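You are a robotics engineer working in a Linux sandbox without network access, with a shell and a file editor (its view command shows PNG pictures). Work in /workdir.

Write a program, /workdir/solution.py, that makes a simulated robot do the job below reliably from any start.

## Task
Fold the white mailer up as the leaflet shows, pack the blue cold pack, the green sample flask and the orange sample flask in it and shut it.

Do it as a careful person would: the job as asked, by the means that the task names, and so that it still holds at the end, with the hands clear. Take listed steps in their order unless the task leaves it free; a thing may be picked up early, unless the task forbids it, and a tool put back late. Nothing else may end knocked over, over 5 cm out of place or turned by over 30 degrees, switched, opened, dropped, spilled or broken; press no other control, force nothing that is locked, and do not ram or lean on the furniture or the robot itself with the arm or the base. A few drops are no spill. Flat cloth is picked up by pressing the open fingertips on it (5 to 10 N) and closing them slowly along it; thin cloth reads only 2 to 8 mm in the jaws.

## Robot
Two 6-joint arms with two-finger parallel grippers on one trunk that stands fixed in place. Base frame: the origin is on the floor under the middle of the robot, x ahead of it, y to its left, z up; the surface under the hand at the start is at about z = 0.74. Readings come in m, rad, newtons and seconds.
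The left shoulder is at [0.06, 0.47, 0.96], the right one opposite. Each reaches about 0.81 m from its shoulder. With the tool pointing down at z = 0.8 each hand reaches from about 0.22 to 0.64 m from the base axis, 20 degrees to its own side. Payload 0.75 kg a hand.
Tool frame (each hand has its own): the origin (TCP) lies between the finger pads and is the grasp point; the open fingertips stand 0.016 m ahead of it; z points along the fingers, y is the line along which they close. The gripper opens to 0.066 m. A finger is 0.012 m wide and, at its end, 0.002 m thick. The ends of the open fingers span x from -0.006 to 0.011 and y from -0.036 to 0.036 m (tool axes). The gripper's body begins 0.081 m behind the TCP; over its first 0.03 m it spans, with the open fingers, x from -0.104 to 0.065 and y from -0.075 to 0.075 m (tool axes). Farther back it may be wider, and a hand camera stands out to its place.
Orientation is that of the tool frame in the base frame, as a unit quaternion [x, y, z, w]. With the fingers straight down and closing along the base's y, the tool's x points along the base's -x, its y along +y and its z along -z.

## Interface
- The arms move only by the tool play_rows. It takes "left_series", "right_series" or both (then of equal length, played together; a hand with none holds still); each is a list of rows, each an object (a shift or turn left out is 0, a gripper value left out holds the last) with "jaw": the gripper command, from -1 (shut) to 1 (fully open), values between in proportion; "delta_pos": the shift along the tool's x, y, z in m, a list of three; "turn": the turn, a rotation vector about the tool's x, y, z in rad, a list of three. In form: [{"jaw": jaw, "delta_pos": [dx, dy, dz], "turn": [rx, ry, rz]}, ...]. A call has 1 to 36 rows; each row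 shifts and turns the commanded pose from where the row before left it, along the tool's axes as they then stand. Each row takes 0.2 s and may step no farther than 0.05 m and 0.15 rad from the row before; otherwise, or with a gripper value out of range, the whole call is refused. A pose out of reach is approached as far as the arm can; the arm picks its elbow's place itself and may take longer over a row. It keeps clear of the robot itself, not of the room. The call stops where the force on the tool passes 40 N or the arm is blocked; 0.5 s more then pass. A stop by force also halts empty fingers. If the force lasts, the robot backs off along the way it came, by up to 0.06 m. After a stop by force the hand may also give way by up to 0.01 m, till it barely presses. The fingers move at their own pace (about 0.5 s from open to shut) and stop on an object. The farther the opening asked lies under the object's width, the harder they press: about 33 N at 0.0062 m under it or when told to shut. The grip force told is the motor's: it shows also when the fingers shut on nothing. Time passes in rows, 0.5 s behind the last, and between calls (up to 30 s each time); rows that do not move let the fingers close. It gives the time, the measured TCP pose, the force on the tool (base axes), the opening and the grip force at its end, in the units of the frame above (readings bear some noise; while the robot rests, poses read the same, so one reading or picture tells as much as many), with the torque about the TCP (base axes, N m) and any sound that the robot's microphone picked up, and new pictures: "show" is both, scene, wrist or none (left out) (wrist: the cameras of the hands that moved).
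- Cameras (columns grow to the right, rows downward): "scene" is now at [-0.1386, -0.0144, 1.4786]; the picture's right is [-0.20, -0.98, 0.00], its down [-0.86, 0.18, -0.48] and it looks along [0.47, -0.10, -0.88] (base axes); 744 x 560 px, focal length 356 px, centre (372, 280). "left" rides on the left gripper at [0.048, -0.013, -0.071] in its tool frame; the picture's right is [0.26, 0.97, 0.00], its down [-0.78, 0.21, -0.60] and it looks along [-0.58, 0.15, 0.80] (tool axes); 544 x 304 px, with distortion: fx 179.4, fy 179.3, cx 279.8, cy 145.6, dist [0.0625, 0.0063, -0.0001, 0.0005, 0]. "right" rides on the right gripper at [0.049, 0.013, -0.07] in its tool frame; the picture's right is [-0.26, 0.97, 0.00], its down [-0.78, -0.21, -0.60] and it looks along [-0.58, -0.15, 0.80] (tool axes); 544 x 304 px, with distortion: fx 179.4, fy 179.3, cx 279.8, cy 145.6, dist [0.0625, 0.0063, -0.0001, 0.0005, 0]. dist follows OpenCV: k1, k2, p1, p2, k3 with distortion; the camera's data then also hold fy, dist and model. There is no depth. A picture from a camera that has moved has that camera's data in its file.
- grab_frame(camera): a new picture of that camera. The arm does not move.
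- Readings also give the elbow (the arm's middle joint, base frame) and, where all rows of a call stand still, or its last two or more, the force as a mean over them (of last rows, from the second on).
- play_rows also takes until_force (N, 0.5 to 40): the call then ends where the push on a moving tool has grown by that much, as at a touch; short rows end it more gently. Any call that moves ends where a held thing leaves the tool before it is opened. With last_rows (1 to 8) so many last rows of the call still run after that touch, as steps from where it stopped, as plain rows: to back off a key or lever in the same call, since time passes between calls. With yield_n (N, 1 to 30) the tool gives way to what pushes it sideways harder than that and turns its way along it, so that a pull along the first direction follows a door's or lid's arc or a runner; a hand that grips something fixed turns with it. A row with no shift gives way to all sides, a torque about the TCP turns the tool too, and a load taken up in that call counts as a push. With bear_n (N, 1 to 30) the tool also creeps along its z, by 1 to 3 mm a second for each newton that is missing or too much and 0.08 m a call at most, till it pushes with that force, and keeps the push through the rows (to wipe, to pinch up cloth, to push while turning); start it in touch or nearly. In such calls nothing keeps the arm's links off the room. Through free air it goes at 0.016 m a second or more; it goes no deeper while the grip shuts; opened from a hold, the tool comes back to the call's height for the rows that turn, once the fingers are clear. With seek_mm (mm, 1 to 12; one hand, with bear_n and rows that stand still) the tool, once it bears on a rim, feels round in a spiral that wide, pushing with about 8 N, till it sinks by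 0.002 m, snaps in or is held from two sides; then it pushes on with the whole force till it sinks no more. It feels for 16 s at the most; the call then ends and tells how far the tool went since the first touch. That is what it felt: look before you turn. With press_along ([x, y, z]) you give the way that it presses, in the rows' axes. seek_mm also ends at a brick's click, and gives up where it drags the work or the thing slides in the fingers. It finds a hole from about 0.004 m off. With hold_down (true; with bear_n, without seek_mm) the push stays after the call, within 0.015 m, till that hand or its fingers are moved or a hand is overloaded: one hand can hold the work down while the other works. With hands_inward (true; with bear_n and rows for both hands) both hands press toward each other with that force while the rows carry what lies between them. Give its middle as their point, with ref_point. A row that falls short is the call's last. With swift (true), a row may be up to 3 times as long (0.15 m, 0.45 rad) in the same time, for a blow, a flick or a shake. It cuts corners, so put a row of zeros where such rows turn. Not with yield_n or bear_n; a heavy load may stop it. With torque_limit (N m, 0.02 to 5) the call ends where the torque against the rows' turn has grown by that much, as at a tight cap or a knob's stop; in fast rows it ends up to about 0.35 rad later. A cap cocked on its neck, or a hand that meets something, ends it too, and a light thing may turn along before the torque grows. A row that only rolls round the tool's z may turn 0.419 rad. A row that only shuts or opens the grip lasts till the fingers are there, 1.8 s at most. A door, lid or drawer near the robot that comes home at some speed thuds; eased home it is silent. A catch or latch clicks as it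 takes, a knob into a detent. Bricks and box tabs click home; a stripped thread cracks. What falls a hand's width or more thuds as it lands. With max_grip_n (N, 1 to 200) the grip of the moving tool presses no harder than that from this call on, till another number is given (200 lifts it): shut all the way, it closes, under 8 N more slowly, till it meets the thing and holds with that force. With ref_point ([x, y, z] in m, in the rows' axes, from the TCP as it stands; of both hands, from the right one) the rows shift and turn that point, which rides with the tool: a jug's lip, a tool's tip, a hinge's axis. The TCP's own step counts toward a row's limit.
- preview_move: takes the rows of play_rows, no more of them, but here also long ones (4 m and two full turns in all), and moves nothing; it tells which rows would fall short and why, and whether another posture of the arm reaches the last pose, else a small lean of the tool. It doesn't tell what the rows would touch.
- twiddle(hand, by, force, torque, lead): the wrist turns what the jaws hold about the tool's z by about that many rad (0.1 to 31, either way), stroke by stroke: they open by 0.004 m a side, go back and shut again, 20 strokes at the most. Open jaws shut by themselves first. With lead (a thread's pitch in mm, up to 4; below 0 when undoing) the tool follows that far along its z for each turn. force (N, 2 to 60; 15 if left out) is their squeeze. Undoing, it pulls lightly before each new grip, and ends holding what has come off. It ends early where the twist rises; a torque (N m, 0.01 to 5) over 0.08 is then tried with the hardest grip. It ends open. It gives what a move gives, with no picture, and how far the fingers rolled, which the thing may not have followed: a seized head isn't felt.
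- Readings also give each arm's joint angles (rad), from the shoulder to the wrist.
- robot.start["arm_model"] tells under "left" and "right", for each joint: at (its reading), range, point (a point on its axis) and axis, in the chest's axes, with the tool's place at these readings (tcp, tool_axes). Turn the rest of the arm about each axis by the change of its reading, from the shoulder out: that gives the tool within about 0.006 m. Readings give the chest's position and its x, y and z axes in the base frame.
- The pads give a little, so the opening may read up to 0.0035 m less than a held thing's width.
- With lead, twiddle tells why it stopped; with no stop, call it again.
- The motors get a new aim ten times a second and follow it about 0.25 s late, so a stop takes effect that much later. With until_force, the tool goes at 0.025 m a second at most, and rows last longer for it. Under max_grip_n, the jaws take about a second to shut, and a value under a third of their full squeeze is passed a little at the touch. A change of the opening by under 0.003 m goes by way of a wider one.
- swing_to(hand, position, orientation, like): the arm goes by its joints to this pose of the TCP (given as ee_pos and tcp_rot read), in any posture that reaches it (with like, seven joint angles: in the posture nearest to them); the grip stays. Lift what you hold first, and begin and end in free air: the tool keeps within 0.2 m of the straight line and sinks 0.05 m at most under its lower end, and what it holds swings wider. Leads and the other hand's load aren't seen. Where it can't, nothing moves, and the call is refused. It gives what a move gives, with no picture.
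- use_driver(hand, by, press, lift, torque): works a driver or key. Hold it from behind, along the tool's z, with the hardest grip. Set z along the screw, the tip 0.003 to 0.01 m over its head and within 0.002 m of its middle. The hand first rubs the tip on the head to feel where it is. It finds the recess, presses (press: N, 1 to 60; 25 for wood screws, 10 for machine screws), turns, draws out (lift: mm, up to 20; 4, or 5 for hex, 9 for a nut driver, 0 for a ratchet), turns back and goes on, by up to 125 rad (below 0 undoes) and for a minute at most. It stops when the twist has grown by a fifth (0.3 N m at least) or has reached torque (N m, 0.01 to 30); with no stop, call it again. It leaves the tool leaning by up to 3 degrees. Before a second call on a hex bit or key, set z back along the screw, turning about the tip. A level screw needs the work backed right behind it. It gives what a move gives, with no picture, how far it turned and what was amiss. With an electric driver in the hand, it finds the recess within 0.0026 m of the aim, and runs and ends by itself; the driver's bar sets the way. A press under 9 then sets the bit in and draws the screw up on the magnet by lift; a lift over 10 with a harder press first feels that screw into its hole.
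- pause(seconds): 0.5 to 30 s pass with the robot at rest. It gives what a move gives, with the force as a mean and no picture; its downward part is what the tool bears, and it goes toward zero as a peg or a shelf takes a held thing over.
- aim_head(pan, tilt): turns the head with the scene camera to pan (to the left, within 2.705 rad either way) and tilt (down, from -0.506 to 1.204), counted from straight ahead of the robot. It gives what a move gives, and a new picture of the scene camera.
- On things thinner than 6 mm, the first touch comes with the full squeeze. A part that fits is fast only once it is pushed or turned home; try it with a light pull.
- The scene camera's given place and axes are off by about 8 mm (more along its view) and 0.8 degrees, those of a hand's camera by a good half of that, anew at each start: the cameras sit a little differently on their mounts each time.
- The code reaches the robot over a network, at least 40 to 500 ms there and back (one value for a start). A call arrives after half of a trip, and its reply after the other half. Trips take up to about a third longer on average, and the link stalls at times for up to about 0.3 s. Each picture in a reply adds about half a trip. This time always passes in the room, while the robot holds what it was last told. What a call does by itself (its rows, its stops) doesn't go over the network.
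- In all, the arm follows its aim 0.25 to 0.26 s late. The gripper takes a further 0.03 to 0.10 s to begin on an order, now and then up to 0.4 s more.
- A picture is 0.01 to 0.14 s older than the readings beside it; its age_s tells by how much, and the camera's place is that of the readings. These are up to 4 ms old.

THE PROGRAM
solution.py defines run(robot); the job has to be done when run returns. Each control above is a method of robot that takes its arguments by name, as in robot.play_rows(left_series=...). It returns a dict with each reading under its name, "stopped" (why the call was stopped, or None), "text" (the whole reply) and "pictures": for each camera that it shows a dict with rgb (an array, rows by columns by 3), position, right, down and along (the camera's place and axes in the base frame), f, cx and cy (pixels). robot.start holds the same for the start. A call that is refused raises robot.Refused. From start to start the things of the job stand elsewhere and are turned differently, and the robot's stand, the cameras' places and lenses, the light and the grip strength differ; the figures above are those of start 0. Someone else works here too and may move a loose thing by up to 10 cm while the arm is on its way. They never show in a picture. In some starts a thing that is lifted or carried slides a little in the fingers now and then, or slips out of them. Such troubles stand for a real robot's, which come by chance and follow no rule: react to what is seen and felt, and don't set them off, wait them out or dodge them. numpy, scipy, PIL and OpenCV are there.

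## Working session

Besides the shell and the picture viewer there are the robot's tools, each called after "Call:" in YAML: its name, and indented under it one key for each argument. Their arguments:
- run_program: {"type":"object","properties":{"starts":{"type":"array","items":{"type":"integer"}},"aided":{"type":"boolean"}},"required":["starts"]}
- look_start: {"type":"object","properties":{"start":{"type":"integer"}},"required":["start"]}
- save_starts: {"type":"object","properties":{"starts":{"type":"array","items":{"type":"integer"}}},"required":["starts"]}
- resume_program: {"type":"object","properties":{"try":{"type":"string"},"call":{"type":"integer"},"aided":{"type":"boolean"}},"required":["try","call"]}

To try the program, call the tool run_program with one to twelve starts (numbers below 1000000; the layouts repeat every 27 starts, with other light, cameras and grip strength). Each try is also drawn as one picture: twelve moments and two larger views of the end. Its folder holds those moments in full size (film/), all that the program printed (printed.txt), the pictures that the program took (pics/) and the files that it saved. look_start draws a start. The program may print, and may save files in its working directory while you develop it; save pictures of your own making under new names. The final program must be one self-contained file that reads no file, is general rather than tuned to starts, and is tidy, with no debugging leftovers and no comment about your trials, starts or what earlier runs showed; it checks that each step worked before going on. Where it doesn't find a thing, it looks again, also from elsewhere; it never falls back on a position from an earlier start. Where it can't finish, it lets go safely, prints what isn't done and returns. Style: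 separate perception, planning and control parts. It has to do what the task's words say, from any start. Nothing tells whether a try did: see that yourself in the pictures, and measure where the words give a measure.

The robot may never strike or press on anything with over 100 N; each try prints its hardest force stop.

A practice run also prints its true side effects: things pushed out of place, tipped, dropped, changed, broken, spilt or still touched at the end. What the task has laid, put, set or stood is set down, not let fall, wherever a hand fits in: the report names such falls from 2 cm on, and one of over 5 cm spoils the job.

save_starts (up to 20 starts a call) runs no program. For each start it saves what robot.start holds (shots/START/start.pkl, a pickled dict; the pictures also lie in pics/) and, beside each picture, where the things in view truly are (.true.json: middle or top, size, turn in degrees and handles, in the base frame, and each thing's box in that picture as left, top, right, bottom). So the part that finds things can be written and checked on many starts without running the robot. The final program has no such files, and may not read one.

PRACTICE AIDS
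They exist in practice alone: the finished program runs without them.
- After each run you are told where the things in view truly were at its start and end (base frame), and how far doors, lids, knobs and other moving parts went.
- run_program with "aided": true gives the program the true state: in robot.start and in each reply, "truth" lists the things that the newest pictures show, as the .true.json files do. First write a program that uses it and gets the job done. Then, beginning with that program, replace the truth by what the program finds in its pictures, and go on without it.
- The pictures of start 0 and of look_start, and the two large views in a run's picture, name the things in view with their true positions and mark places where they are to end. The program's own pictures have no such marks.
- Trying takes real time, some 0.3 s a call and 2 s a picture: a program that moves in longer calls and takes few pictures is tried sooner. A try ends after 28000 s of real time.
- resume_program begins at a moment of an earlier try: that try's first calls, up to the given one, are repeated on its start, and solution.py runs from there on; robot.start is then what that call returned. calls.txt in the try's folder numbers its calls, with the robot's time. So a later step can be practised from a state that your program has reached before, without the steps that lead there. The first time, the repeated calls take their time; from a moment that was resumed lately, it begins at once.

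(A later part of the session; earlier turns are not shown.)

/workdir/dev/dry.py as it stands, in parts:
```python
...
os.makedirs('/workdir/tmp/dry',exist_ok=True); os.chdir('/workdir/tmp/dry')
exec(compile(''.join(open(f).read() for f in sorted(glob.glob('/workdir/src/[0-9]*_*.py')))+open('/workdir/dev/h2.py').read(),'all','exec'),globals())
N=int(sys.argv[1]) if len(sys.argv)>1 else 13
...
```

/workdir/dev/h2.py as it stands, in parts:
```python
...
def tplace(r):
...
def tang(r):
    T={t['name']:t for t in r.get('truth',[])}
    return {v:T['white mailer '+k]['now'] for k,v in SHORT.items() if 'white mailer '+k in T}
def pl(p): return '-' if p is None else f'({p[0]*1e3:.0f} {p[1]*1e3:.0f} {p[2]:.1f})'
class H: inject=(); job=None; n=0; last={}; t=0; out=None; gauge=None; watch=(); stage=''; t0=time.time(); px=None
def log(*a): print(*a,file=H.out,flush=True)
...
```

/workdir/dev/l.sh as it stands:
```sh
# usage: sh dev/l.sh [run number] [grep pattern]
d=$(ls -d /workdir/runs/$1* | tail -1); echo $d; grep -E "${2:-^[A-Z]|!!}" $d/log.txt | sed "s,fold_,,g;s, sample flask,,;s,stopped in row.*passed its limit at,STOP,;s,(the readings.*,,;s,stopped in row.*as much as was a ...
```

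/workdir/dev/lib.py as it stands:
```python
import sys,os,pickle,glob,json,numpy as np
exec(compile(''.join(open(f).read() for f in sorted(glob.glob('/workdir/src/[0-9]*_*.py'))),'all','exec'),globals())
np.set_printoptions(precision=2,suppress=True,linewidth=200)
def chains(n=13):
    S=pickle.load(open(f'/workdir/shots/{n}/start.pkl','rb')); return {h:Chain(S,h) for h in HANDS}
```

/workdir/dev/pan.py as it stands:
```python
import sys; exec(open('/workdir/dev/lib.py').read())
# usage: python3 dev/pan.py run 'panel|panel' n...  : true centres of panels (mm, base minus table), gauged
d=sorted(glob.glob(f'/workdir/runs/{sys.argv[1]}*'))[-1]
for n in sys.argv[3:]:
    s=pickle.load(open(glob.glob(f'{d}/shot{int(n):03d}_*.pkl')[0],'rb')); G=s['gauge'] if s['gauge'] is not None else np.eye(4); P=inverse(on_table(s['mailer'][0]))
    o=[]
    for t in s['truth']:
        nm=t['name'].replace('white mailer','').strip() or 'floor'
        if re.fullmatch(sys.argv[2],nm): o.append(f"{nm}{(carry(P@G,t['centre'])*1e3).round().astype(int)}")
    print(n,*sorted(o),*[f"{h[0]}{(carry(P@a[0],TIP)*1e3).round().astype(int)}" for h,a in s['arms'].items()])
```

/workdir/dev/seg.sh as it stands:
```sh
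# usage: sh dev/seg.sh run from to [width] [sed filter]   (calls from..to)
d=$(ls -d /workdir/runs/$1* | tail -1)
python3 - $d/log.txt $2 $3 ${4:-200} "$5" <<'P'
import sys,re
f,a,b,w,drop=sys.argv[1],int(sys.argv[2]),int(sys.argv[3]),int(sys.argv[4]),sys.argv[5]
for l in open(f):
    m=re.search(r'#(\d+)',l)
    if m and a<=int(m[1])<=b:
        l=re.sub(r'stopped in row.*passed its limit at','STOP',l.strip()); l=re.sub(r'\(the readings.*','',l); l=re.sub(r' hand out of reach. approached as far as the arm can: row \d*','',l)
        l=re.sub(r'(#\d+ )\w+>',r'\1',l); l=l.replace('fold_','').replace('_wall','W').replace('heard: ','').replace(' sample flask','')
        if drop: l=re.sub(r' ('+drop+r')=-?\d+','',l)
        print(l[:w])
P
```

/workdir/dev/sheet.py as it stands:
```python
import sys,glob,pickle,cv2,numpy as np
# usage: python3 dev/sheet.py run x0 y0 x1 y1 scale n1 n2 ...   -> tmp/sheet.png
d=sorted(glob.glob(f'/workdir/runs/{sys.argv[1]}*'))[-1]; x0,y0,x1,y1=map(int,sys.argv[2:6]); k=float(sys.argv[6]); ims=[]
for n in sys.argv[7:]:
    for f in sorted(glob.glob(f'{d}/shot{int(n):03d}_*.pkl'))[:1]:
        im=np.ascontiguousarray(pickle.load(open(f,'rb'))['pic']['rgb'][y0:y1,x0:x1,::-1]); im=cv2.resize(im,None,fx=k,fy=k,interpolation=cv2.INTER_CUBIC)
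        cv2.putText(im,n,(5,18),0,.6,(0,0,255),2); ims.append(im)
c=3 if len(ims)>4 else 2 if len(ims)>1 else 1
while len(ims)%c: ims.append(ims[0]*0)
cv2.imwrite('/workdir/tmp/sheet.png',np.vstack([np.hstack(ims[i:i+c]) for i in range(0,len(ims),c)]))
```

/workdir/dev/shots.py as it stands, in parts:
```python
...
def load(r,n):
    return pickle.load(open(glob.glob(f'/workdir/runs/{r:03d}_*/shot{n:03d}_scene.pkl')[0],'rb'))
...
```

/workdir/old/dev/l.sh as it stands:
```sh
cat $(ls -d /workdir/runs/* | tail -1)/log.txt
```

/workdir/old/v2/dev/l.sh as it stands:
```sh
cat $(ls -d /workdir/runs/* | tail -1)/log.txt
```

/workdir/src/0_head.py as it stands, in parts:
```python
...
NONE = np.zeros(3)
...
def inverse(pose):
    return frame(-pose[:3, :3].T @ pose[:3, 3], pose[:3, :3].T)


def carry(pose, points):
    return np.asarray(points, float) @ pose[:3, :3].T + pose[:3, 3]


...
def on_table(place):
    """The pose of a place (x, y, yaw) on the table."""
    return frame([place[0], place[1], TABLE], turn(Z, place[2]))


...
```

Call:
run_program:
  starts: [1,2,5,11,14,15]
  aided: true

```text
start 1: the program ran to its end; ended at 349 s after 205 calls; force stops 0; side effects: none; picture: runs/105_start1/film.png
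truly, at the start (base frame, m): white mailer middle [0.264, -0.191, 0.741], turned -86.0 degrees; blue cold pack middle [0.332, 0.104, 0.748], turned 13.0 degrees; white mailer inside top [0.268, -0.191, 0.743], turned -86.0 degrees; green sample flask middle [0.582, 0.0, 0.749], turned -74.0 degrees; orange sample flask middle [0.471, -0.399, 0.749], turned -113.0 degrees; white mailer left inner wall middle [0.248, 0.02, 0.741], turned to 0.0 degrees (shut 90.0, open 0.0); white mailer left back ear middle [0.35, -0.068, 0.741], turned to 0.0 degrees (shut 90.0, open 0.0); white mailer left wall top middle [0.251, -0.02, 0.741], turned to 0.0 degrees (shut 90.0, open 0.0); white mailer left outer wall middle [0.254, -0.06, 0.741], turned to -0.0 degrees (shut 90.0, open 0.0); white mailer left lid wing middle [0.446, -0.067, 0.741], turned to 0.0 degrees (shut 90.0, open 0.0); white mailer right back ear middle [0.368, -0.3, 0.741], turned to 0.0 degrees (shut 90.0, open 0.0); white mailer right lid wing middle [0.463, -0.286, 0.741], turned to 0.0 degrees (shut 90.0, open 0.0); white mailer right outer wall middle [0.274, -0.322, 0.741], turned to -0.0 degrees (shut 90.0, open 0.0); white mailer right wall top middle [0.277, -0.362, 0.741], turned to 0.0 degrees (shut 90.0, open 0.0); white mailer back wall middle [0.36, -0.184, 0.741], turned to -0.0 degrees (shut 90.0, open 0.0); yellow cream spout middle [0.291, 0.262, 0.76], turned -55.0 degrees
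truly, at the end (base frame, m): white mailer middle [0.33, -0.131, 0.741], turned -86.0 degrees; blue cold pack middle [0.416, 0.115, 0.748], turned 13.0 degrees; white mailer inside top [0.334, -0.131, 0.743], turned -86.0 degrees; green sample flask middle [0.582, 0.0, 0.749], turned -74.0 degrees; orange sample flask middle [0.475, -0.458, 0.749], turned -114.0 degrees; yellow cream spout middle [0.291, 0.262, 0.76], turned -55.0 degrees; white mailer right lid wing middle [0.421, -0.235, 0.871], turned to 0.0 degrees (shut 90.0, open 0.0); white mailer right inner wall middle [0.345, -0.343, 0.742], turned to -0.1 degrees (shut 90.0, open 0.0); white mailer left lid wing middle [0.406, -0.016, 0.871], turned to 0.0 degrees (shut 90.0, open 0.0); white mailer left wall top middle [0.32, 0.012, 0.801], turned to 43.1 degrees (shut 90.0, open 0.0); white mailer left inner wall middle [0.322, -0.016, 0.828], turned to 47.7 degrees (shut 90.0, open 0.0); white mailer right wall top middle [0.342, -0.303, 0.742], turned to -0.1 degrees (shut 90.0, open 0.0); milk tank middle [0.515, 0.245, 0.782], turned -90.0 degrees; white mailer right back ear middle [0.415, -0.238, 0.775], turned to -30.2 degrees (shut 90.0, open 0.0); white mailer right outer wall middle [0.339, -0.262, 0.742], turned to 0.1 degrees (shut 90.0, open 0.0); white mailer right front ear middle [0.258, -0.253, 0.771], turned to 0.4 degrees (shut 90.0, open 0.0)
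truly, parts that move: white mailer left inner wall turns from 90 (shut) to 0 (open) degrees: 0 at the start, 0 to 109.7 on the way, 47.7 at the end; white mailer left back ear turns from 90 (shut) to 0 (open) degrees: 0 at the start, -73.3 to 138.4 on the way, 79.1 at the end; white mailer left wall top turns from 90 (shut) to 0 (open) degrees: 0 at the start, -0.3 to 78 on the way, 43.1 at the end; white mailer left outer wall turns from 90 (shut) to 0 (open) degrees: -0 at the start, -0.4 to 91.1 on the way, 48.3 at the end; white mailer left lid wing turns from 90 (shut) to 0 (open) degrees: 0 at the start, 0 to 1.2 on the way, 0 at the end; white mailer right back ear turns from 90 (shut) to 0 (open) degrees: 0 at the start, -73.3 to 0 on the way, -30.2 at the end; white mailer right lid wing turns from 90 (shut) to 0 (open) degrees: 0 at the start, 0 to 4.4 on the way, 0 at the end; white mailer right outer wall turns from 90 (shut) to 0 (open) degrees: -0 at the start, -0.1 to 1.9 on the way, 0.1 at the end
FAILED fold the left wall over its ears gave up

start 2: the program ran to its end; ended at 386 s after 246 calls; force stops 0; side effects: none; picture: runs/105_start2/film.png
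truly, at the start (base frame, m): white mailer middle [0.281, -0.218, 0.741], turned -87.0 degrees; blue cold pack middle [0.355, 0.085, 0.748], turned -21.0 degrees; white mailer inside top [0.285, -0.218, 0.743], turned -87.0 degrees; green sample flask middle [0.485, 0.019, 0.749], turned -100.0 degrees; orange sample flask middle [0.426, -0.479, 0.749], turned -119.0 degrees; white mailer left inner wall middle [0.27, -0.006, 0.741], turned to 0.0 degrees (shut 90.0, open 0.0); white mailer left wall top middle [0.272, -0.046, 0.741], turned to 0.0 degrees (shut 90.0, open 0.0); white mailer left back ear middle [0.37, -0.096, 0.741], turned to 0.0 degrees (shut 90.0, open 0.0); white mailer right back ear middle [0.382, -0.329, 0.741], turned to 0.0 degrees (shut 90.0, open 0.0); white mailer left outer wall middle [0.274, -0.087, 0.741], turned to -0.0 degrees (shut 90.0, open 0.0); white mailer right wall top middle [0.29, -0.389, 0.741], turned to 0.0 degrees (shut 90.0, open 0.0); white mailer right outer wall middle [0.288, -0.349, 0.741], turned to -0.0 degrees (shut 90.0, open 0.0); white mailer right inner wall middle [0.293, -0.43, 0.741], turned to 0.0 degrees (shut 90.0, open 0.0); white mailer right lid wing middle [0.478, -0.317, 0.741], turned to 0.0 degrees (shut 90.0, open 0.0); white mailer left lid wing middle [0.466, -0.098, 0.741], turned to 0.0 degrees (shut 90.0, open 0.0); white mailer back wall middle [0.378, -0.213, 0.741], turned to -0.0 degrees (shut 90.0, open 0.0)
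truly, at the end (base frame, m): white mailer middle [0.34, -0.059, 0.741], turned -86.0 degrees; blue cold pack middle [0.413, 0.113, 0.748], turned -20.0 degrees; white mailer inside top [0.344, -0.059, 0.743], turned -86.0 degrees; green sample flask middle [0.485, 0.019, 0.749], turned -100.0 degrees; orange sample flask middle [0.426, -0.479, 0.749], turned -119.0 degrees; white mailer right wall top middle [0.346, -0.149, 0.817], turned to 80.4 degrees (shut 90.0, open 0.0); white mailer right lid wing middle [0.42, -0.164, 0.873], turned to 0.5 degrees (shut 90.0, open 0.0); white mailer right inner wall middle [0.346, -0.146, 0.781], turned to 99.0 degrees (shut 90.0, open 0.0); white mailer right outer wall middle [0.347, -0.153, 0.779], turned to 89.7 degrees (shut 90.0, open 0.0); white mailer lid middle [0.413, -0.055, 0.873], turned to -4.2 degrees (shut 90.0, open 0.0); white mailer front wall middle [0.278, -0.064, 0.779], turned to 84.9 degrees (shut 90.0, open 0.0); white mailer back wall middle [0.402, -0.055, 0.779], turned to 86.1 degrees (shut 90.0, open 0.0); white mailer tuck flap middle [0.425, -0.054, 0.964], turned to 0.4 degrees (shut 90.0, open 0.0); white mailer left wall top middle [0.334, 0.031, 0.816], turned to 92.5 degrees (shut 90.0, open 0.0); white mailer left inner wall middle [0.335, 0.027, 0.779], turned to 86.9 degrees (shut 90.0, open 0.0); white mailer left lid wing middle [0.405, 0.055, 0.873], turned to 0.4 degrees (shut 90.0, open 0.0)
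truly, parts that move: white mailer left inner wall turns from 90 (shut) to 0 (open) degrees: 0 at the start, -0.2 to 109.7 on the way, 86.9 at the end; white mailer left wall top turns from 90 (shut) to 0 (open) degrees: 0 at the start, -0.3 to 97.9 on the way, 92.5 at the end; white mailer left back ear turns from 90 (shut) to 0 (open) degrees: 0 at the start, -71.1 to 133.8 on the way, 89.5 at the end; white mailer right back ear turns from 90 (shut) to 0 (open) degrees: 0 at the start, -71.1 to 158.8 on the way, 89.5 at the end; white mailer left outer wall turns from 90 (shut) to 0 (open) degrees: -0 at the start, -0.3 to 90.4 on the way, 89.6 at the end; white mailer right wall top turns from 90 (shut) to 0 (open) degrees: 0 at the start, -0.2 to 95.4 on the way, 80.4 at the end; white mailer right outer wall turns from 90 (shut) to 0 (open) degrees: -0 at the start, -0.4 to 90.8 on the way, 89.7 at the end; white mailer right inner wall turns from 90 (shut) to 0 (open) degrees: 0 at the start, -0.1 to 109.4 on the way, 99 at the end

start 5: the program ran to its end; ended at 464 s after 258 calls; force stops 0; side effects: none; picture: runs/105_start5/film.png
truly, at the start (base frame, m): white mailer middle [0.253, -0.186, 0.741], turned -78.0 degrees; blue cold pack middle [0.399, 0.07, 0.748], turned -16.0 degrees; white mailer inside top [0.257, -0.185, 0.743], turned -78.0 degrees; green sample flask middle [0.589, 0.01, 0.749], turned -73.0 degrees; orange sample flask middle [0.437, -0.397, 0.749], turned -132.0 degrees; white mailer left back ear middle [0.321, -0.052, 0.741], turned to 0.0 degrees (shut 90.0, open 0.0); white mailer left wall top middle [0.216, -0.019, 0.741], turned to 0.0 degrees (shut 90.0, open 0.0); white mailer left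 outer wall middle [0.225, -0.058, 0.741], turned to -0.0 degrees (shut 90.0, open 0.0); white mailer left inner wall middle [0.207, 0.021, 0.741], turned to 0.0 degrees (shut 90.0, open 0.0); white mailer left lid wing middle [0.416, -0.038, 0.741], turned to 0.0 degrees (shut 90.0, open 0.0); white mailer back wall middle [0.348, -0.165, 0.741], turned to -0.0 degrees (shut 90.0, open 0.0); white mailer right back ear middle [0.371, -0.279, 0.741], turned to 0.0 degrees (shut 90.0, open 0.0); white mailer right outer wall middle [0.282, -0.314, 0.741], turned to -0.0 degrees (shut 90.0, open 0.0); white mailer lid middle [0.44, -0.145, 0.741], turned to -0.0 degrees (shut 90.0, open 0.0); white mailer right wall top middle [0.29, -0.354, 0.741], turned to 0.0 degrees (shut 90.0, open 0.0); white mailer right inner wall middle [0.299, -0.393, 0.741], turned to 0.0 degrees (shut 90.0, open 0.0)
truly, at the end (base frame, m): white mailer middle [0.346, -0.056, 0.741], turned -85.0 degrees; blue cold pack middle [0.413, 0.115, 0.748], turned -16.0 degrees; white mailer inside top [0.35, -0.055, 0.743], turned -85.0 degrees; green sample flask middle [0.589, 0.01, 0.749], turned -73.0 degrees; orange sample flask middle [0.471, -0.454, 0.749], turned -132.0 degrees; white mailer right wall top middle [0.354, -0.146, 0.817], turned to 79.8 degrees (shut 90.0, open 0.0); white mailer right lid wing middle [0.421, -0.16, 0.873], turned to 0.3 degrees (shut 90.0, open 0.0); white mailer right inner wall middle [0.354, -0.142, 0.781], turned to 99.6 degrees (shut 90.0, open 0.0); white mailer right outer wall middle [0.354, -0.149, 0.779], turned to 89.7 degrees (shut 90.0, open 0.0); white mailer right back ear middle [0.387, -0.143, 0.778], turned to 89.5 degrees (shut 90.0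, open 0.0); white mailer lid middle [0.412, -0.05, 0.874], turned to -3.8 degrees (shut 90.0, open 0.0); white mailer front wall middle [0.284, -0.061, 0.779], turned to 84.7 degrees (shut 90.0, open 0.0); white mailer back wall middle [0.406, -0.051, 0.779], turned to 88.8 degrees (shut 90.0, open 0.0); white mailer tuck flap middle [0.419, -0.05, 0.965], turned to 0.3 degrees (shut 90.0, open 0.0); white mailer left wall top middle [0.339, 0.034, 0.816], turned to 92.0 degrees (shut 90.0, open 0.0); white mailer left lid wing middle [0.403, 0.059, 0.873], turned to -0.0 degrees (shut 90.0, open 0.0)
truly, parts that move: white mailer left back ear turns from 90 (shut) to 0 (open) degrees: 0 at the start, -70.8 to 138.9 on the way, 89.5 at the end; white mailer left wall top turns from 90 (shut) to 0 (open) degrees: 0 at the start, -0.2 to 97.7 on the way, 92 at the end; white mailer left outer wall turns from 90 (shut) to 0 (open) degrees: -0 at the start, -0.4 to 90.3 on the way, 89.6 at the end; white mailer left inner wall turns from 90 (shut) to 0 (open) degrees: 0 at the start, -0.2 to 109.8 on the way, 87.5 at the end; white mailer left lid wing turns from 90 (shut) to 0 (open) degrees: 0 at the start, 0 to 1 on the way, -0 at the end; white mailer back wall turns from 90 (shut) to 0 (open) degrees: -0 at the start, -0.4 to 160.7 on the way, 88.8 at the end; white mailer right back ear turns from 90 (shut) to 0 (open) degrees: 0 at the start, -70.8 to 159.4 on the way, 89.5 at the end; white mailer right outer wall turns from 90 (shut) to 0 (open) degrees: -0 at the start, -0.9 to 90.4 on the way, 89.7 at the end

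start 11: the program ran to its end; ended at 447 s after 212 calls; force stops 0; side effects: none; picture: runs/105_start11/film.png
truly, at the start (base frame, m): white mailer middle [0.284, -0.203, 0.741], turned -80.0 degrees; blue cold pack middle [0.348, 0.092, 0.748], turned -22.0 degrees; white mailer inside top [0.288, -0.203, 0.743], turned -80.0 degrees; green sample flask middle [0.458, 0.056, 0.749], turned -54.0 degrees; orange sample flask middle [0.501, -0.425, 0.749], turned -112.0 degrees; white mailer left wall top middle [0.255, -0.034, 0.741], turned to 0.0 degrees (shut 90.0, open 0.0); white mailer left inner wall middle [0.248, 0.006, 0.741], turned to 0.0 degrees (shut 90.0, open 0.0); white mailer left outer wall middle [0.262, -0.074, 0.741], turned to -0.0 degrees (shut 90.0, open 0.0); white mailer left back ear middle [0.358, -0.073, 0.741], turned to 0.0 degrees (shut 90.0, open 0.0); white mailer left lid wing middle [0.454, -0.063, 0.741], turned to 0.0 degrees (shut 90.0, open 0.0); white mailer back wall middle [0.379, -0.187, 0.741], turned to -0.0 degrees (shut 90.0, open 0.0); white mailer front wall middle [0.189, -0.22, 0.741], turned to -0.0 degrees (shut 90.0, open 0.0); white mailer lid middle [0.473, -0.171, 0.741], turned to -0.0 degrees (shut 90.0, open 0.0); white mailer right back ear middle [0.397, -0.302, 0.741], turned to 0.0 degrees (shut 90.0, open 0.0); white mailer right inner wall middle [0.32, -0.413, 0.741], turned to 0.0 degrees (shut 90.0, open 0.0); white mailer right wall top middle [0.313, -0.373, 0.741], turned to 0.0 degrees (shut 90.0, open 0.0)
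truly, at the end (base frame, m): white mailer middle [0.323, -0.137, 0.741], turned -82.0 degrees; blue cold pack middle [0.415, 0.113, 0.748], turned -23.0 degrees; white mailer inside top [0.327, -0.136, 0.743], turned -82.0 degrees; green sample flask middle [0.485, 0.051, 0.749], turned -75.0 degrees; orange sample flask middle [0.472, -0.461, 0.749], turned -111.0 degrees; yellow cream spout middle [0.291, 0.262, 0.76], turned -55.0 degrees; white mailer right inner wall middle [0.352, -0.347, 0.742], turned to -0.0 degrees (shut 90.0, open 0.0); white mailer left lid wing middle [0.412, -0.014, 0.865], turned to 6.9 degrees (shut 90.0, open 0.0); white mailer left inner wall middle [0.306, -0.014, 0.839], turned to -15.1 degrees (shut 90.0, open 0.0); white mailer right lid wing middle [0.446, -0.231, 0.864], turned to -0.9 degrees (shut 90.0, open 0.0); white mailer left wall top middle [0.304, 0.002, 0.802], turned to 76.7 degrees (shut 90.0, open 0.0); white mailer right wall top middle [0.347, -0.307, 0.742], turned to -0.0 degrees (shut 90.0, open 0.0); milk tank middle [0.515, 0.245, 0.782], turned -90.0 degrees; white mailer right back ear middle [0.414, -0.242, 0.774], turned to -7.0 degrees (shut 90.0, open 0.0); white mailer right front ear middle [0.259, -0.263, 0.77], turned to 0.2 degrees (shut 90.0, open 0.0); white mailer right outer wall middle [0.341, -0.267, 0.742], turned to 0.0 degrees (shut 90.0, open 0.0)
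truly, parts that move: white mailer left wall top turns from 90 (shut) to 0 (open) degrees: 0 at the start, -0.1 to 140.2 on the way, 76.7 at the end; white mailer left inner wall turns from 90 (shut) to 0 (open) degrees: 0 at the start, -71.9 to 107 on the way, -15.1 at the end; white mailer left outer wall turns from 90 (shut) to 0 (open) degrees: -0 at the start, -0.2 to 90.4 on the way, 49.7 at the end; white mailer left back ear turns from 90 (shut) to 0 (open) degrees: 0 at the start, -26 to 130.6 on the way, 69.7 at the end; white mailer left lid wing turns from 90 (shut) to 0 (open) degrees: 0 at the start, 0 to 26.7 on the way, 6.9 at the end; white mailer back wall turns from 90 (shut) to 0 (open) degrees: -0 at the start, -0.1 to 147.8 on the way, 68.2 at the end; white mailer front wall turns from 90 (shut) to 0 (open) degrees: -0 at the start, -0 to 92.1 on the way, 52.7 at the end; white mailer lid turns from 90 (shut) to 0 (open) degrees: -0 at the start, -1.9 to 11.6 on the way, 0.1 at the end
FAILED fold the left wall over its ears gave up

start 14: the program ran to its end; ended at 522 s after 252 calls; force stops 0; side effects: none; picture: runs/105_start14/film.png
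truly, at the start (base frame, m): white mailer middle [0.305, -0.209, 0.741], turned -90.0 degrees; blue cold pack middle [0.378, 0.101, 0.748], turned -3.0 degrees; white mailer inside top [0.309, -0.209, 0.743], turned -90.0 degrees; green sample flask middle [0.512, 0.029, 0.749], turned -82.0 degrees; orange sample flask middle [0.556, -0.465, 0.749], turned -121.0 degrees; white mailer left inner wall middle [0.305, 0.003, 0.741], turned to 0.0 degrees (shut 90.0, open 0.0); white mailer left wall top middle [0.305, -0.037, 0.741], turned to 0.0 degrees (shut 90.0, open 0.0); white mailer left outer wall middle [0.305, -0.078, 0.741], turned to -0.0 degrees (shut 90.0, open 0.0); white mailer left front ear middle [0.21, -0.092, 0.741], turned to -0.0 degrees (shut 90.0, open 0.0); white mailer left back ear middle [0.4, -0.093, 0.741], turned to 0.0 degrees (shut 90.0, open 0.0); white mailer right back ear middle [0.4, -0.326, 0.741], turned to 0.0 degrees (shut 90.0, open 0.0); white mailer right lid wing middle [0.496, -0.319, 0.741], turned to 0.0 degrees (shut 90.0, open 0.0); white mailer right wall top middle [0.305, -0.381, 0.741], turned to 0.0 degrees (shut 90.0, open 0.0); white mailer right inner wall middle [0.305, -0.421, 0.741], turned to 0.0 degrees (shut 90.0, open 0.0); white mailer front wall middle [0.209, -0.209, 0.741], turned to -0.0 degrees (shut 90.0, open 0.0); white mailer right outer wall middle [0.305, -0.34, 0.741], turned to -0.0 degrees (shut 90.0, open 0.0)
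truly, at the end (base frame, m): white mailer middle [0.35, -0.058, 0.741], turned -86.0 degrees; blue cold pack middle [0.423, 0.116, 0.748], turned -3.0 degrees; white mailer inside top [0.354, -0.058, 0.743], turned -86.0 degrees; green sample flask middle [0.512, 0.029, 0.749], turned -82.0 degrees; orange sample flask middle [0.482, -0.459, 0.749], turned -121.0 degrees; white mailer right wall top middle [0.356, -0.148, 0.816], turned to 91.8 degrees (shut 90.0, open 0.0); white mailer right lid wing middle [0.424, -0.164, 0.873], turned to 0.1 degrees (shut 90.0, open 0.0); white mailer right inner wall middle [0.355, -0.144, 0.779], turned to 87.6 degrees (shut 90.0, open 0.0); white mailer right outer wall middle [0.356, -0.152, 0.779], turned to 89.6 degrees (shut 90.0, open 0.0); white mailer lid middle [0.417, -0.054, 0.874], turned to -5.0 degrees (shut 90.0, open 0.0); white mailer front wall middle [0.287, -0.062, 0.779], turned to 84.5 degrees (shut 90.0, open 0.0); white mailer back wall middle [0.41, -0.054, 0.779], turned to 88.7 degrees (shut 90.0, open 0.0); white mailer tuck flap middle [0.427, -0.053, 0.964], turned to 0.2 degrees (shut 90.0, open 0.0); white mailer left wall top middle [0.344, 0.032, 0.816], turned to 90.8 degrees (shut 90.0, open 0.0); white mailer left inner wall middle [0.344, 0.028, 0.779], turned to 88.7 degrees (shut 90.0, open 0.0); white mailer left front ear middle [0.308, 0.029, 0.78], turned to 89.5 degrees (shut 90.0, open 0.0)
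truly, parts that move: white mailer left inner wall turns from 90 (shut) to 0 (open) degrees: 0 at the start, -0.2 to 109.4 on the way, 88.7 at the end; white mailer left wall top turns from 90 (shut) to 0 (open) degrees: 0 at the start, -0.2 to 97.9 on the way, 90.8 at the end; white mailer left outer wall turns from 90 (shut) to 0 (open) degrees: -0 at the start, -0.3 to 90.3 on the way, 89.6 at the end; white mailer left front ear turns from 90 (shut) to 0 (open) degrees: -0 at the start, -2.6 to 154.7 on the way, 89.5 at the end; white mailer left back ear turns from 90 (shut) to 0 (open) degrees: 0 at the start, -73.2 to 136.4 on the way, 89.5 at the end; white mailer right back ear turns from 90 (shut) to 0 (open) degrees: 0 at the start, -73.2 to 158.8 on the way, 90 at the end; white mailer right lid wing turns from 90 (shut) to 0 (open) degrees: 0 at the start, 0 to 1.9 on the way, 0.1 at the end; white mailer right wall top turns from 90 (shut) to 0 (open) degrees: 0 at the start, -0.2 to 95.1 on the way, 91.8 at the end

start 15: the program ran to its end; ended at 509 s after 274 calls; force stops 1, the hardest at 40 N; side effects: none; picture: runs/105_start15/film.png
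truly, at the start (base frame, m): white mailer middle [0.259, -0.212, 0.741], turned -75.0 degrees; blue cold pack middle [0.411, 0.067, 0.748], turned -23.0 degrees; white mailer inside top [0.263, -0.211, 0.743], turned -75.0 degrees; green sample flask middle [0.589, 0.0, 0.749], turned -82.0 degrees; orange sample flask middle [0.558, -0.398, 0.749], turned -108.0 degrees; white mailer left lid wing middle [0.416, -0.058, 0.741], turned to 0.0 degrees (shut 90.0, open 0.0); white mailer left back ear middle [0.322, -0.076, 0.741], turned to 0.0 degrees (shut 90.0, open 0.0); white mailer left inner wall middle [0.206, -0.007, 0.741], turned to 0.0 degrees (shut 90.0, open 0.0); white mailer left wall top middle [0.216, -0.046, 0.741], turned to 0.0 degrees (shut 90.0, open 0.0); white mailer left outer wall middle [0.226, -0.085, 0.741], turned to -0.0 degrees (shut 90.0, open 0.0); white mailer lid middle [0.444, -0.164, 0.741], turned to -0.0 degrees (shut 90.0, open 0.0); white mailer back wall middle [0.353, -0.188, 0.741], turned to -0.0 degrees (shut 90.0, open 0.0); white mailer tuck flap middle [0.533, -0.141, 0.741], turned to -0.0 degrees (shut 90.0, open 0.0); white mailer right outer wall middle [0.292, -0.339, 0.741], turned to -0.0 degrees (shut 90.0, open 0.0); white mailer right back ear middle [0.38, -0.301, 0.741], turned to 0.0 degrees (shut 90.0, open 0.0); white mailer right wall top middle [0.302, -0.379, 0.741], turned to 0.0 degrees (shut 90.0, open 0.0)
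truly, at the end (base frame, m): white mailer middle [0.35, -0.061, 0.741], turned -86.0 degrees; blue cold pack middle [0.421, 0.121, 0.748], turned -21.0 degrees; white mailer inside top [0.354, -0.061, 0.743], turned -86.0 degrees; green sample flask middle [0.589, 0.0, 0.749], turned -82.0 degrees; orange sample flask middle [0.48, -0.457, 0.749], turned -108.0 degrees; white mailer right wall top middle [0.356, -0.151, 0.816], turned to 92.2 degrees (shut 90.0, open 0.0); white mailer right lid wing middle [0.427, -0.167, 0.873], turned to -1.3 degrees (shut 90.0, open 0.0); white mailer right inner wall middle [0.356, -0.147, 0.779], turned to 87.3 degrees (shut 90.0, open 0.0); white mailer right outer wall middle [0.356, -0.155, 0.779], turned to 89.6 degrees (shut 90.0, open 0.0); white mailer right back ear middle [0.39, -0.149, 0.779], turned to 89.5 degrees (shut 90.0, open 0.0); white mailer lid middle [0.419, -0.057, 0.873], turned to -5.3 degrees (shut 90.0, open 0.0); white mailer front wall middle [0.288, -0.065, 0.779], turned to 84.7 degrees (shut 90.0, open 0.0); white mailer back wall middle [0.41, -0.057, 0.779], turned to 87.7 degrees (shut 90.0, open 0.0); white mailer tuck flap middle [0.431, -0.056, 0.964], turned to 0.4 degrees (shut 90.0, open 0.0); white mailer left wall top middle [0.344, 0.029, 0.816], turned to 91.9 degrees (shut 90.0, open 0.0); white mailer left inner wall middle [0.345, 0.025, 0.779], turned to 87.5 degrees (shut 90.0, open 0.0)
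truly, parts that move: white mailer left lid wing turns from 90 (shut) to 0 (open) degrees: 0 at the start, -0.4 to 0.8 on the way, -0.3 at the end; white mailer left back ear turns from 90 (shut) to 0 (open) degrees: 0 at the start, -73.4 to 136.2 on the way, 89.5 at the end; white mailer left inner wall turns from 90 (shut) to 0 (open) degrees: 0 at the start, -0.1 to 109.4 on the way, 87.5 at the end; white mailer left wall top turns from 90 (shut) to 0 (open) degrees: 0 at the start, -0.1 to 98.7 on the way, 91.9 at the end; white mailer left outer wall turns from 90 (shut) to 0 (open) degrees: -0 at the start, -0.3 to 90.4 on the way, 89.6 at the end; white mailer lid turns from 90 (shut) to 0 (open) degrees: -0 at the start, -20.8 to 11.7 on the way, -5.3 at the end; white mailer back wall turns from 90 (shut) to 0 (open) degrees: -0 at the start, -1 to 161.5 on the way, 87.7 at the end; white mailer tuck flap turns from 90 (shut) to 0 (open) degrees: -0 at the start, -0 to 1.6 on the way, 0.4 at the end
```

```bash
cd /workdir; sh dev/w.sh 105_start1/ 2>/dev/null | head -0; cat > dev/w.sh <<'E'
d=/workdir/runs/$1
grep -E "^ +#[0-9]+ .*(lock|roll)_wall [LR]|^T" $d/log.txt | sed -E 's/fold_//; s/_wall>(lock|roll)_wall/.\1/; s/ (lid|Lw|Rw|flap|B|F)=-?[0-9]+//g; s/\([-0-9 .]*\)//; s/heard: //; s/ [LR][BF]e=(8[5-9]|90)//g' | awk '{ if ($2 ~ /^right/) gsub(/L[oti]=[0-9-]+ ?/,""); else gsub(/R([oti]|Be|Fe)=[0-9-]+ ?/,""); if ($0 !~ /w0\.[0-9]/) print }' | sed 's/left/l/;s/right/r/;s/  */ /g' | cut -c1-${2:-110}
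E
sed -i 's|runs/$1\* |runs/$1 /workdir/runs/$1_* 2>/dev/null |' dev/l.sh dev/seg.sh; sed -i "s|sorted(glob.glob(f'/workdir/runs/{sys.argv\[1\]}\*'))\[-1\]|'/workdir/runs/'+sys.argv[1]|" dev/sheet.py dev/pan.py
for s in 1 2 5 11 14 15; do sh dev/l.sh 105_start$s '^T|STOP|passed its' 130; done; sh dev/w.sh 105_start1 | head -48
```

```text
/workdir/runs/105_start1
T #158 INJECTED leftW>lockW
T #178 TROUBLE leftW>rollW: the left wall does not roll over
T #200 TROUBLE leftW>rollW: the left wall does not roll over
T FAILED fold the left wall over its ears gave up
/workdir/runs/105_start2
/workdir/runs/105_start5
/workdir/runs/105_start11
T #163 TROUBLE leftW>rollW: the left wall does not roll over
T #185 TROUBLE leftW>rollW: the left wall does not roll over
T #207 TROUBLE leftW>rollW: the left wall does not roll over
T FAILED fold the left wall over its ears gave up
/workdir/runs/105_start14
/workdir/runs/105_start15
 #220 rightW>rollW R2 [-3 -108 74] e[13 -12 20] F[4 3 4] w27.0 (353 -49 5.1) F=85 RFe=92 LBe=90 RBe=96 Lo=90 Lt=94 Li=87 Ro=90 Rt=
T #220 TROUBLE rightW>rollW: a move was STOP 40 N 
 #149 l.roll L3 [-6 109 86] e[3 2 1] F[-5 9 3] w29.8 Lo=87 Lt=4 Li=27
 #150 l.roll L2 [-4 101 83] e[4 5 0] F[-6 14 3] w33.4 Lo=90 Lt=13 Li=40
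 #151 l.roll L1 [-2 91 79] e[6 3 3] F[-4 12 4] w31.4 Lo=90 Lt=37 Li=45
 #152 l.roll L1 [-2 87 74] e[6 0 8] F[-3 11 6] w25.7 Lo=90 Lt=61 Li=45
 #153 l.roll L2 [-4 84 61] e[4 -2 7] F[-4 11 6] w23.2 Lo=90 Lt=72 Li=69
 #154 l.roll L2 [-7 80 39] e[1 -2 3] F[-6 14 3] w31.3 Lo=88 Lt=78 Li=73
 #155 l.roll L2 [-7 78 19] e[1 -1 1] F[-5 12 4] w38.6 Lo=88 Lt=77 Li=78
 #157 l.lock L1 [-7 86 17] e[0 -1 0] F[-7 13 2] w46.7 Lo=89 Lt=76 Li=83
 #158 l.lock L4 [-7 86 17] e[0 0 0] F[-4 8 3] w17.7 Lo=90 Lt=73 Li=99
T #158 INJECTED l.lock
 #172 l.roll L1 [-18 123 107] e[-1 0 -2] F[3 -6 -3] w66.1 LFe=84 LBe=80 Lo=47 Lt=42 Li=59
 #173 l.roll L3 [-15 120 77] e[1 0 1] F[0 -2 5] w66.1 LFe=84 LBe=80 Lo=46 Lt=43 Li=61
 #174 l.roll L5 [-16 67 91] e[1 -6 19] F[-6 15 19] w65.8 LFe=91 Lo=90 Lt=43 Li=60
 #175 l.roll L1 [-16 68 92] e[0 -6 16] F[-2 5 6] w65.7 Lo=90 Lt=43 Li=60
 #176 l.roll L1 [-16 68 91] e[0 -6 11] F[-1 3 2] w65.7 Lo=90 Lt=42 Li=60
 #177 l.roll L1 [-16 69 91] e[0 -5 7] F[1 1 0] w65.6 Lo=89 Lt=42 Li=60
 #178 l.roll L3 [-18 68 86] e[-2 -11 32] F[-9 18 26] w56.0 LFe=96 LBe=91 Lo=90 Lt=42 Li=60
T #178 TROUBLE l.roll: the left wall does not roll over
 #194 l.roll L1 [-17 123 109] e[2 1 0] F[0 3 2] w65.7 LFe=82 LBe=76 Lo=46 Lt=42 Li=59
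 #195 l.roll L3 [-16 120 77] e[2 0 1] F[1 1 2] w65.7 LFe=82 LBe=76 Lo=46 Lt=43 Li=62
 #196 l.roll L5 [-20 60 96] e[-1 -10 24] F[-7 12 18] w65.3 LFe=101 LBe=96 Lo=91 Lt=71 Li=46
 #197 l.roll L1 [-20 60 96] e[-1 -10 20] F[0 0 9] w65.6 LFe=98 LBe=94 Lo=91 Lt=67 Li=46
 #198 l.roll L1 [-20 62 96] e[-1 -8 16] F[-2 2 6] w65.4 LBe=91 Lo=90 Lt=65 Li=46
 #199 l.roll L1 [-21 63 96] e[-2 -7 12] F[1 -2 3] w65.6 Lo=89 Lt=62 Li=46
 #200 l.roll L3 [-21 61 91] e[-1 -13 37] F[-11 20 27] w55.5 LFe=92 Lo=90 Lt=66 Li=47
T #200 TROUBLE l.roll: the left wall does not roll over
T FAILED fold the l wall over its ears gave up
```

```bash
cd /workdir; for s in 2 5 14; do echo == $s; sh dev/w.sh 105_start$s | grep -E "^ #[0-9]+ l\." | head -19 | cut -c1-90; done; echo; sh dev/w.sh 105_start5 | grep -E "^ #[0-9]+ r\." | head -22 | cut -c1-90
```

```text
== 2
 #143 l.roll L3 [-9 110 85] e[1 2 0] F[-6 10 3] w30.0 Lo=87 Lt=4 Li=26
 #144 l.roll L2 [-7 101 82] e[4 5 -1] F[-6 15 4] w33.2 Lo=90 Lt=14 Li=40
 #145 l.roll L1 [-5 94 79] e[7 5 3] F[-4 14 6] w31.8 Lo=90 Lt=38 Li=43
 #146 l.roll L1 [-5 88 73] e[7 0 7] F[-4 11 6] w24.6 Lo=90 Lt=69 Li=42
 #147 l.roll L2 [-10 84 60] e[2 -3 6] F[-5 10 4] w24.2 Lo=88 Lt=86 Li=54
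 #148 l.roll L2 [-12 80 38] e[0 -3 2] F[-7 14 2] w30.7 Lo=89 Lt=98 Li=55
 #149 l.roll L2 [-11 78 19] e[1 -2 1] F[-6 12 3] w38.0 Lo=89 Lt=98 Li=58
 #151 l.lock L1 [-10 84 17] e[-3 -3 0] F[-8 14 2] w46.6 Lo=89 Lt=98 Li=61
 #152 l.lock L4 [-8 80 17] e[-3 -5 0] F[0 -5 2] w28.1 Lo=89 Lt=98 Li=65
 #153 l.lock L7 [-8 84 27] e[-2 2 -12] F[2 -7 -10] w18.7 tilt 3 Lo=89 Lt=77 Li=94 
 #154 l.lock L9 [-8 85 20] e[2 -1 3] F[0 -2 7] w17.6 Lo=89 Lt=75 Li=97
 #155 l.lock L7 [-8 89 26] e[1 5 -13] F[0 -1 -9] w8.8 tilt 2 Lo=90 Lt=70 Li=110 
 #156 l.lock L9 [-8 89 20] e[3 2 3] F[-1 4 7] w9.5 Lo=90 Lt=77 Li=103
 #157 l.lock L5 [-8 90 34] e[3 3 -5] F[2 -4 -5] w18.6 Lo=90 Lt=78 Li=101
 #158 l.lock L12 [-6 89 21] e[5 2 4] F[-3 8 7] w9.9 Lo=90 Lt=82 Li=98 !! click, click
 #159 l.lock L5 [-7 92 103] e[4 5 -4] F[1 1 -6] w44.8 Lo=90 Lt=82 Li=98
== 5
 #152 l.roll L3 [-6 108 87] e[2 1 2] F[-5 10 2] w29.9 Lo=88 Lt=3 Li=26
 #153 l.roll L2 [-4 100 83] e[3 5 0] F[-6 16 4] w33.3 Lo=90 Lt=14 Li=41
 #154 l.roll L1 [-3 91 79] e[4 3 3] F[-6 14 5] w31.2 Lo=90 Lt=39 Li=43
 #155 l.roll L1 [-3 85 71] e[4 -2 5] F[-5 12 5] w24.9 Lo=90 Lt=69 Li=42
 #156 l.roll L2 [-5 84 58] e[2 -1 4] F[-4 10 3] w26.6 Lo=89 Lt=96 Li=41
 #157 l.roll L2 [-7 80 39] e[0 -1 3] F[-6 13 4] w30.2 Lo=89 Lt=98 Li=53
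 #158 l.roll L2 [-6 75 19] e[1 -4 1] F[-4 9 4] w38.5 Lo=89 Lt=98 Li=55
 #160 l.lock L1 [-5 83 18] e[-2 -3 1] F[-7 14 3] w46.3 Lo=89 Lt=98 Li=59
 #161 l.lock L4 [-5 81 18] e[-2 -4 1] F[-6 14 1] w27.5 Lo=89 Lt=96 Li=67
 #162 l.lock L7 [-5 83 27] e[-2 1 -12] F[3 -6 -10] w22.6 tilt 2 Lo=89 Lt=84 Li=83 
 #163 l.lock L9 [-5 85 21] e[0 0 4] F[1 -2 6] w20.6 Lo=89 Lt=80 Li=89
 #164 l.lock L7 [-5 88 27] e[0 4 -12] F[4 -8 -10] w10.6 Lo=90 Lt=69 Li=110
 #165 l.lock L9 [-4 90 22] e[3 3 5] F[-2 8 8] w9.2 Lo=90 Lt=80 Li=101 !! click, click
 #166 l.lock L5 [-5 86 102] e[2 -1 -5] F[0 0 -4] w45.4 Lo=90 Lt=80 Li=100
== 14
 #146 l.roll L3 [-9 111 87] e[1 3 2] F[-5 10 2] w30.0 Lo=86 Lt=4 Li=28
 #147 l.roll L2 [-7 101 83] e[2 5 0] F[-6 15 4] w33.5 Lo=90 Lt=13 Li=39
 #148 l.roll L1 [-6 94 78] e[3 5 2] F[-6 14 5] w31.0 Lo=90 Lt=40 Li=44
 #149 l.roll L1 [-6 89 73] e[3 1 7] F[-4 11 6] w24.8 Lo=90 Lt=70 Li=40
 #150 l.roll L2 [-7 86 58] e[2 0 4] F[-3 10 6] w21.1 Lo=89 Lt=98 Li=47
 #151 l.roll L2 [-9 81 38] e[0 -1 2] F[-6 15 4] w31.5 Lo=89 Lt=98 Li=52
 #152 l.roll L2 [-9 79 19] e[0 0 1] F[-7 15 4] w37.8 Lo=89 Lt=98 Li=58
 #154 l.lock L1 [-9 87 15] e[-3 -1 -2] F[-8 14 2] w45.9 Lo=89 Lt=98 Li=62
 #155 l.lock L4 [-7 82 16] e[-4 -3 -1] F[-8 12 1] w28.4 Lo=89 Lt=96 Li=67
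 #156 l.lock L7 [-7 85 26] e[-4 3 -13] F[0 -4 -10] w20.8 tilt 3 Lo=89 Lt=79 Li=91 
 #157 l.lock L9 [-7 87 20] e[1 1 3] F[0 -2 5] w17.0 Lo=90 Lt=74 Li=99
 #158 l.lock L7 [-7 90 25] e[-1 6 -14] F[1 0 -9] w9.0 tilt 2 Lo=90 Lt=71 Li=109 
 #159 l.lock L9 [-6 91 19] e[3 4 2] F[-6 13 6] w9.1 Lo=90 Lt=76 Li=104
 #160 l.lock L5 [-6 91 33] e[3 4 -6] F[-1 2 -5] w18.4 Lo=90 Lt=78 Li=102
 #161 l.lock L12 [-4 91 21] e[6 3 4] F[0 2 7] w10.1 Lo=90 Lt=83 Li=98 !! click, click
 #162 l.lock L5 [-8 91 102] e[2 3 -5] F[-1 2 -6] w45.0 Lo=90 Lt=83 Li=97

 #217 r.roll R4 [-10 -112 84] e[-1 -3 -1] F[-5 -5 3] w30.0 Ro=88 Rt=8 Ri=5
 #218 r.roll R2 [-7 -108 81] e[2 -11 -2] F[-6 -13 5] w33.2 Ro=90 Rt=18 Ri=8
 #219 r.roll R1 [-7 -108 82] e[2 -11 -5] F[2 -5 -5] w33.2 Ro=90 Rt=16 Ri=8
 #220 r.roll R1 [-7 -107 85] e[2 -10 -6] F[1 -5 -4] w33.3 Ro=90 Rt=16 Ri=8
 #221 r.roll R1 [-8 -104 91] e[1 -7 -4] F[1 -4 -6] w33.3 Ro=90 Rt=15 Ri=9
 #222 r.roll R2 [-6 -90 77] e[1 0 1] F[-5 -6 6] w32.1 Ro=90 Rt=68 Ri=14
 #223 r.roll R1 [-6 -87 70] e[1 2 4] F[-5 -6 8] w25.2 Ro=90 Rt=95 Ri=15
 #224 r.roll R2 [-7 -84 56] e[1 3 2] F[-4 -5 4] w25.3 Ro=90 Rt=95 Ri=50
 #225 r.roll R2 [-8 -81 35] e[-1 1 -1] F[-5 -6 4] w30.9 Ro=90 Rt=96 Ri=58
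 #226 r.roll R2 [-8 -79 16] e[-1 0 -2] F[-4 -5 4] w37.5 Ro=90 Rt=95 Ri=62
 #228 r.lock R1 [-8 -87 14] e[-2 0 -3] F[-5 -4 3] w46.3 Ro=90 Rt=95 Ri=67
 #229 r.lock R4 [-8 -81 15] e[-4 4 -2] F[-5 -4 2] w27.7 Ro=89 Rt=93 Ri=71
 #230 r.lock R7 [-8 -83 34] e[-2 -1 -5] F[7 8 -8] w19.7 tilt 6 Ro=89 Rt=78 Ri=92
 #231 r.lock R9 [-7 -85 17] e[-2 0 0] F[-1 -2 6] w19.9 Ro=89 Rt=77 Ri=94
 #232 r.lock R7 [-8 -89 31] e[-4 -6 -8] F[3 3 -8] w8.9 tilt 4 Ro=90 Rt=71 Ri=109
 #233 r.lock R9 [-7 -90 18] e[0 -3 1] F[-2 -3 8] w9.3 Ro=90 Rt=78 Ri=103
 #234 r.lock R5 [-9 -88 34] e[-2 -1 -5] F[0 1 -6] w18.4 Ro=90 Rt=78 Ri=101
 #235 r.lock R12 [-6 -90 28] e[3 -2 11] F[-3 -6 25] w9.5 Ro=90 Rt=80 Ri=101 !! click, clic
 #236 r.lock R5 [-10 -90 102] e[-1 -2 -5] F[0 -1 -6] w44.7 Ro=90 Rt=80 Ri=100
```

```bash
cd /workdir; cat > tmp/t.py <<'E'
exec(open('/workdir/dev/lib.py').read())
src=open('/workdir/dev/h2.py').read(); exec(src[src.index('SHORT='):src.index('class H:')])
for run,ns in (('102_start5',(199,204)),('102_start14',(230,233)),('105_start1',(149,153,158)),('105_start2',(143,147,158)),('105_start5',(152,156,165)),('105_start14',(146,150,161)),('102_start0',(196,201)),('102_start10',(175,180)),('105_start15',()),):
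  for n in ns:
    s=pickle.load(open(glob.glob(f'/workdir/runs/{run}/shot{n:03d}_*.pkl')[0],'rb')); P=inverse(on_table(tplace(s))); A=tang(s)
    T={t['name'].replace('white mailer ',''):t for t in s['truth']}
    o=[f"{k}{(carry(P,T[k]['centre'])*1e3).round().astype(int)}" for k in ('right front ear','left front ear','left back ear') if k in T]
    G=P@inverse(s['gauge']); r=carry(G@s['arms']['right'][0],NONE)*1e3
    print(run,n,*o,'R',r.round(),'F~%.0f'%np.degrees(np.arctan2(r[2]-1.5,-r[0]-59)),{k:round(A[k]) for k in ('F','B','Lt','Li') if k in A})
E
python3 tmp/t.py | sed 's/right front ear/RFe/;s/left front ear/LFe/;s/left back ear/LBe/'
```

```text
102_start5 199 RFe[ -59 -116   38] LBe[35 90 39] R [-57. -65.  54.] F~92 {'F': 91, 'B': 87, 'Lt': 76, 'Li': 84}
102_start5 204 RFe[ -58 -116   38] LBe[35 90 39] R [-58. -65.  55.] F~91 {'F': 91, 'B': 87, 'Lt': 70, 'Li': 110}
102_start14 230 RFe[ -58 -116   38] LFe[-32  90  37] LBe[32 90 37] R [-58. -65.  50.] F~92 {'F': 91, 'B': 91, 'Lt': 76, 'Li': 84}
102_start14 233 RFe[ -57 -116   39] LFe[-32  91  38] LBe[32 90 37] R [-58. -64.  51.] F~91 {'F': 91, 'B': 91, 'Lt': 69, 'Li': 111}
105_start1 149 RFe[ -58 -116   38] LFe[-32  90  37] LBe[32 90 38] R [-56. -64.  56.] F~93 {'F': 92, 'B': 90, 'Lt': 4, 'Li': 27}
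105_start1 153 RFe[ -59 -116   38] LFe[-31  90  37] LBe[33 90 38] R [-56. -63.  56.] F~93 {'F': 91, 'B': 89, 'Lt': 72, 'Li': 69}
105_start1 158 RFe[ -59 -116   38] LFe[-32  90  37] LBe[33 90 38] R [-57. -64.  56.] F~93 {'F': 91, 'B': 89, 'Lt': 73, 'Li': 99}
105_start2 143 LFe[-33  90  38] LBe[35 91 39] R [-58. -60.  56.] F~91 {'F': 90, 'B': 86, 'Lt': 4, 'Li': 26}
105_start2 147 LFe[-33  90  38] LBe[35 90 39] R [-59. -60.  55.] F~90 {'F': 90, 'B': 86, 'Lt': 86, 'Li': 54}
105_start2 158 LFe[-33  90  38] LBe[35 90 39] R [-59. -59.  55.] F~90 {'F': 89, 'B': 86, 'Lt': 82, 'Li': 98}
105_start5 152 RFe[ -58 -116   38] LBe[32 90 37] R [-56. -60.  58.] F~93 {'F': 91, 'B': 91, 'Lt': 3, 'Li': 26}
105_start5 156 RFe[ -58 -116   38] LBe[32 90 37] R [-56. -60.  58.] F~93 {'F': 91, 'B': 91, 'Lt': 96, 'Li': 41}
105_start5 165 LBe[32 90 37] R [-57. -59.  59.] F~92 {'F': 90, 'B': 90, 'Lt': 80, 'Li': 101}
105_start14 146 RFe[ -58 -116   38] LFe[-32  90  37] LBe[33 91 38] R [-57. -63.  54.] F~92 {'F': 91, 'B': 89, 'Lt': 4, 'Li': 28}
105_start14 150 RFe[ -58 -116   38] LFe[-32  90  37] LBe[33 91 38] R [-57. -63.  54.] F~92 {'F': 91, 'B': 89, 'Lt': 98, 'Li': 47}
105_start14 161 RFe[ -59 -117   38] LFe[-32  90  38] LBe[33 90 38] R [-58. -63.  53.] F~91 {'F': 90, 'B': 89, 'Lt': 83, 'Li': 98}
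102_start0 196 RFe[ -58 -116   38] LBe[33 90 38] R [-58. -63.  57.] F~91 {'F': 90, 'B': 89, 'Lt': 98, 'Li': 63}
102_start0 201 RFe[ -58 -117   38] LBe[33 90 38] R [-58. -62.  57.] F~91 {'F': 90, 'B': 89, 'Lt': 80, 'Li': 100}
102_start10 175 LFe[-32  90  37] LBe[32 91 37] R [-57. -60.  56.] F~93 {'F': 91, 'B': 91, 'Lt': 98, 'Li': 61}
102_start10 180 LFe[-32  90  38] LBe[33 90 37] R [-57. -59.  57.] F~92 {'F': 90, 'B': 91, 'Lt': 76, 'Li': 104}
```

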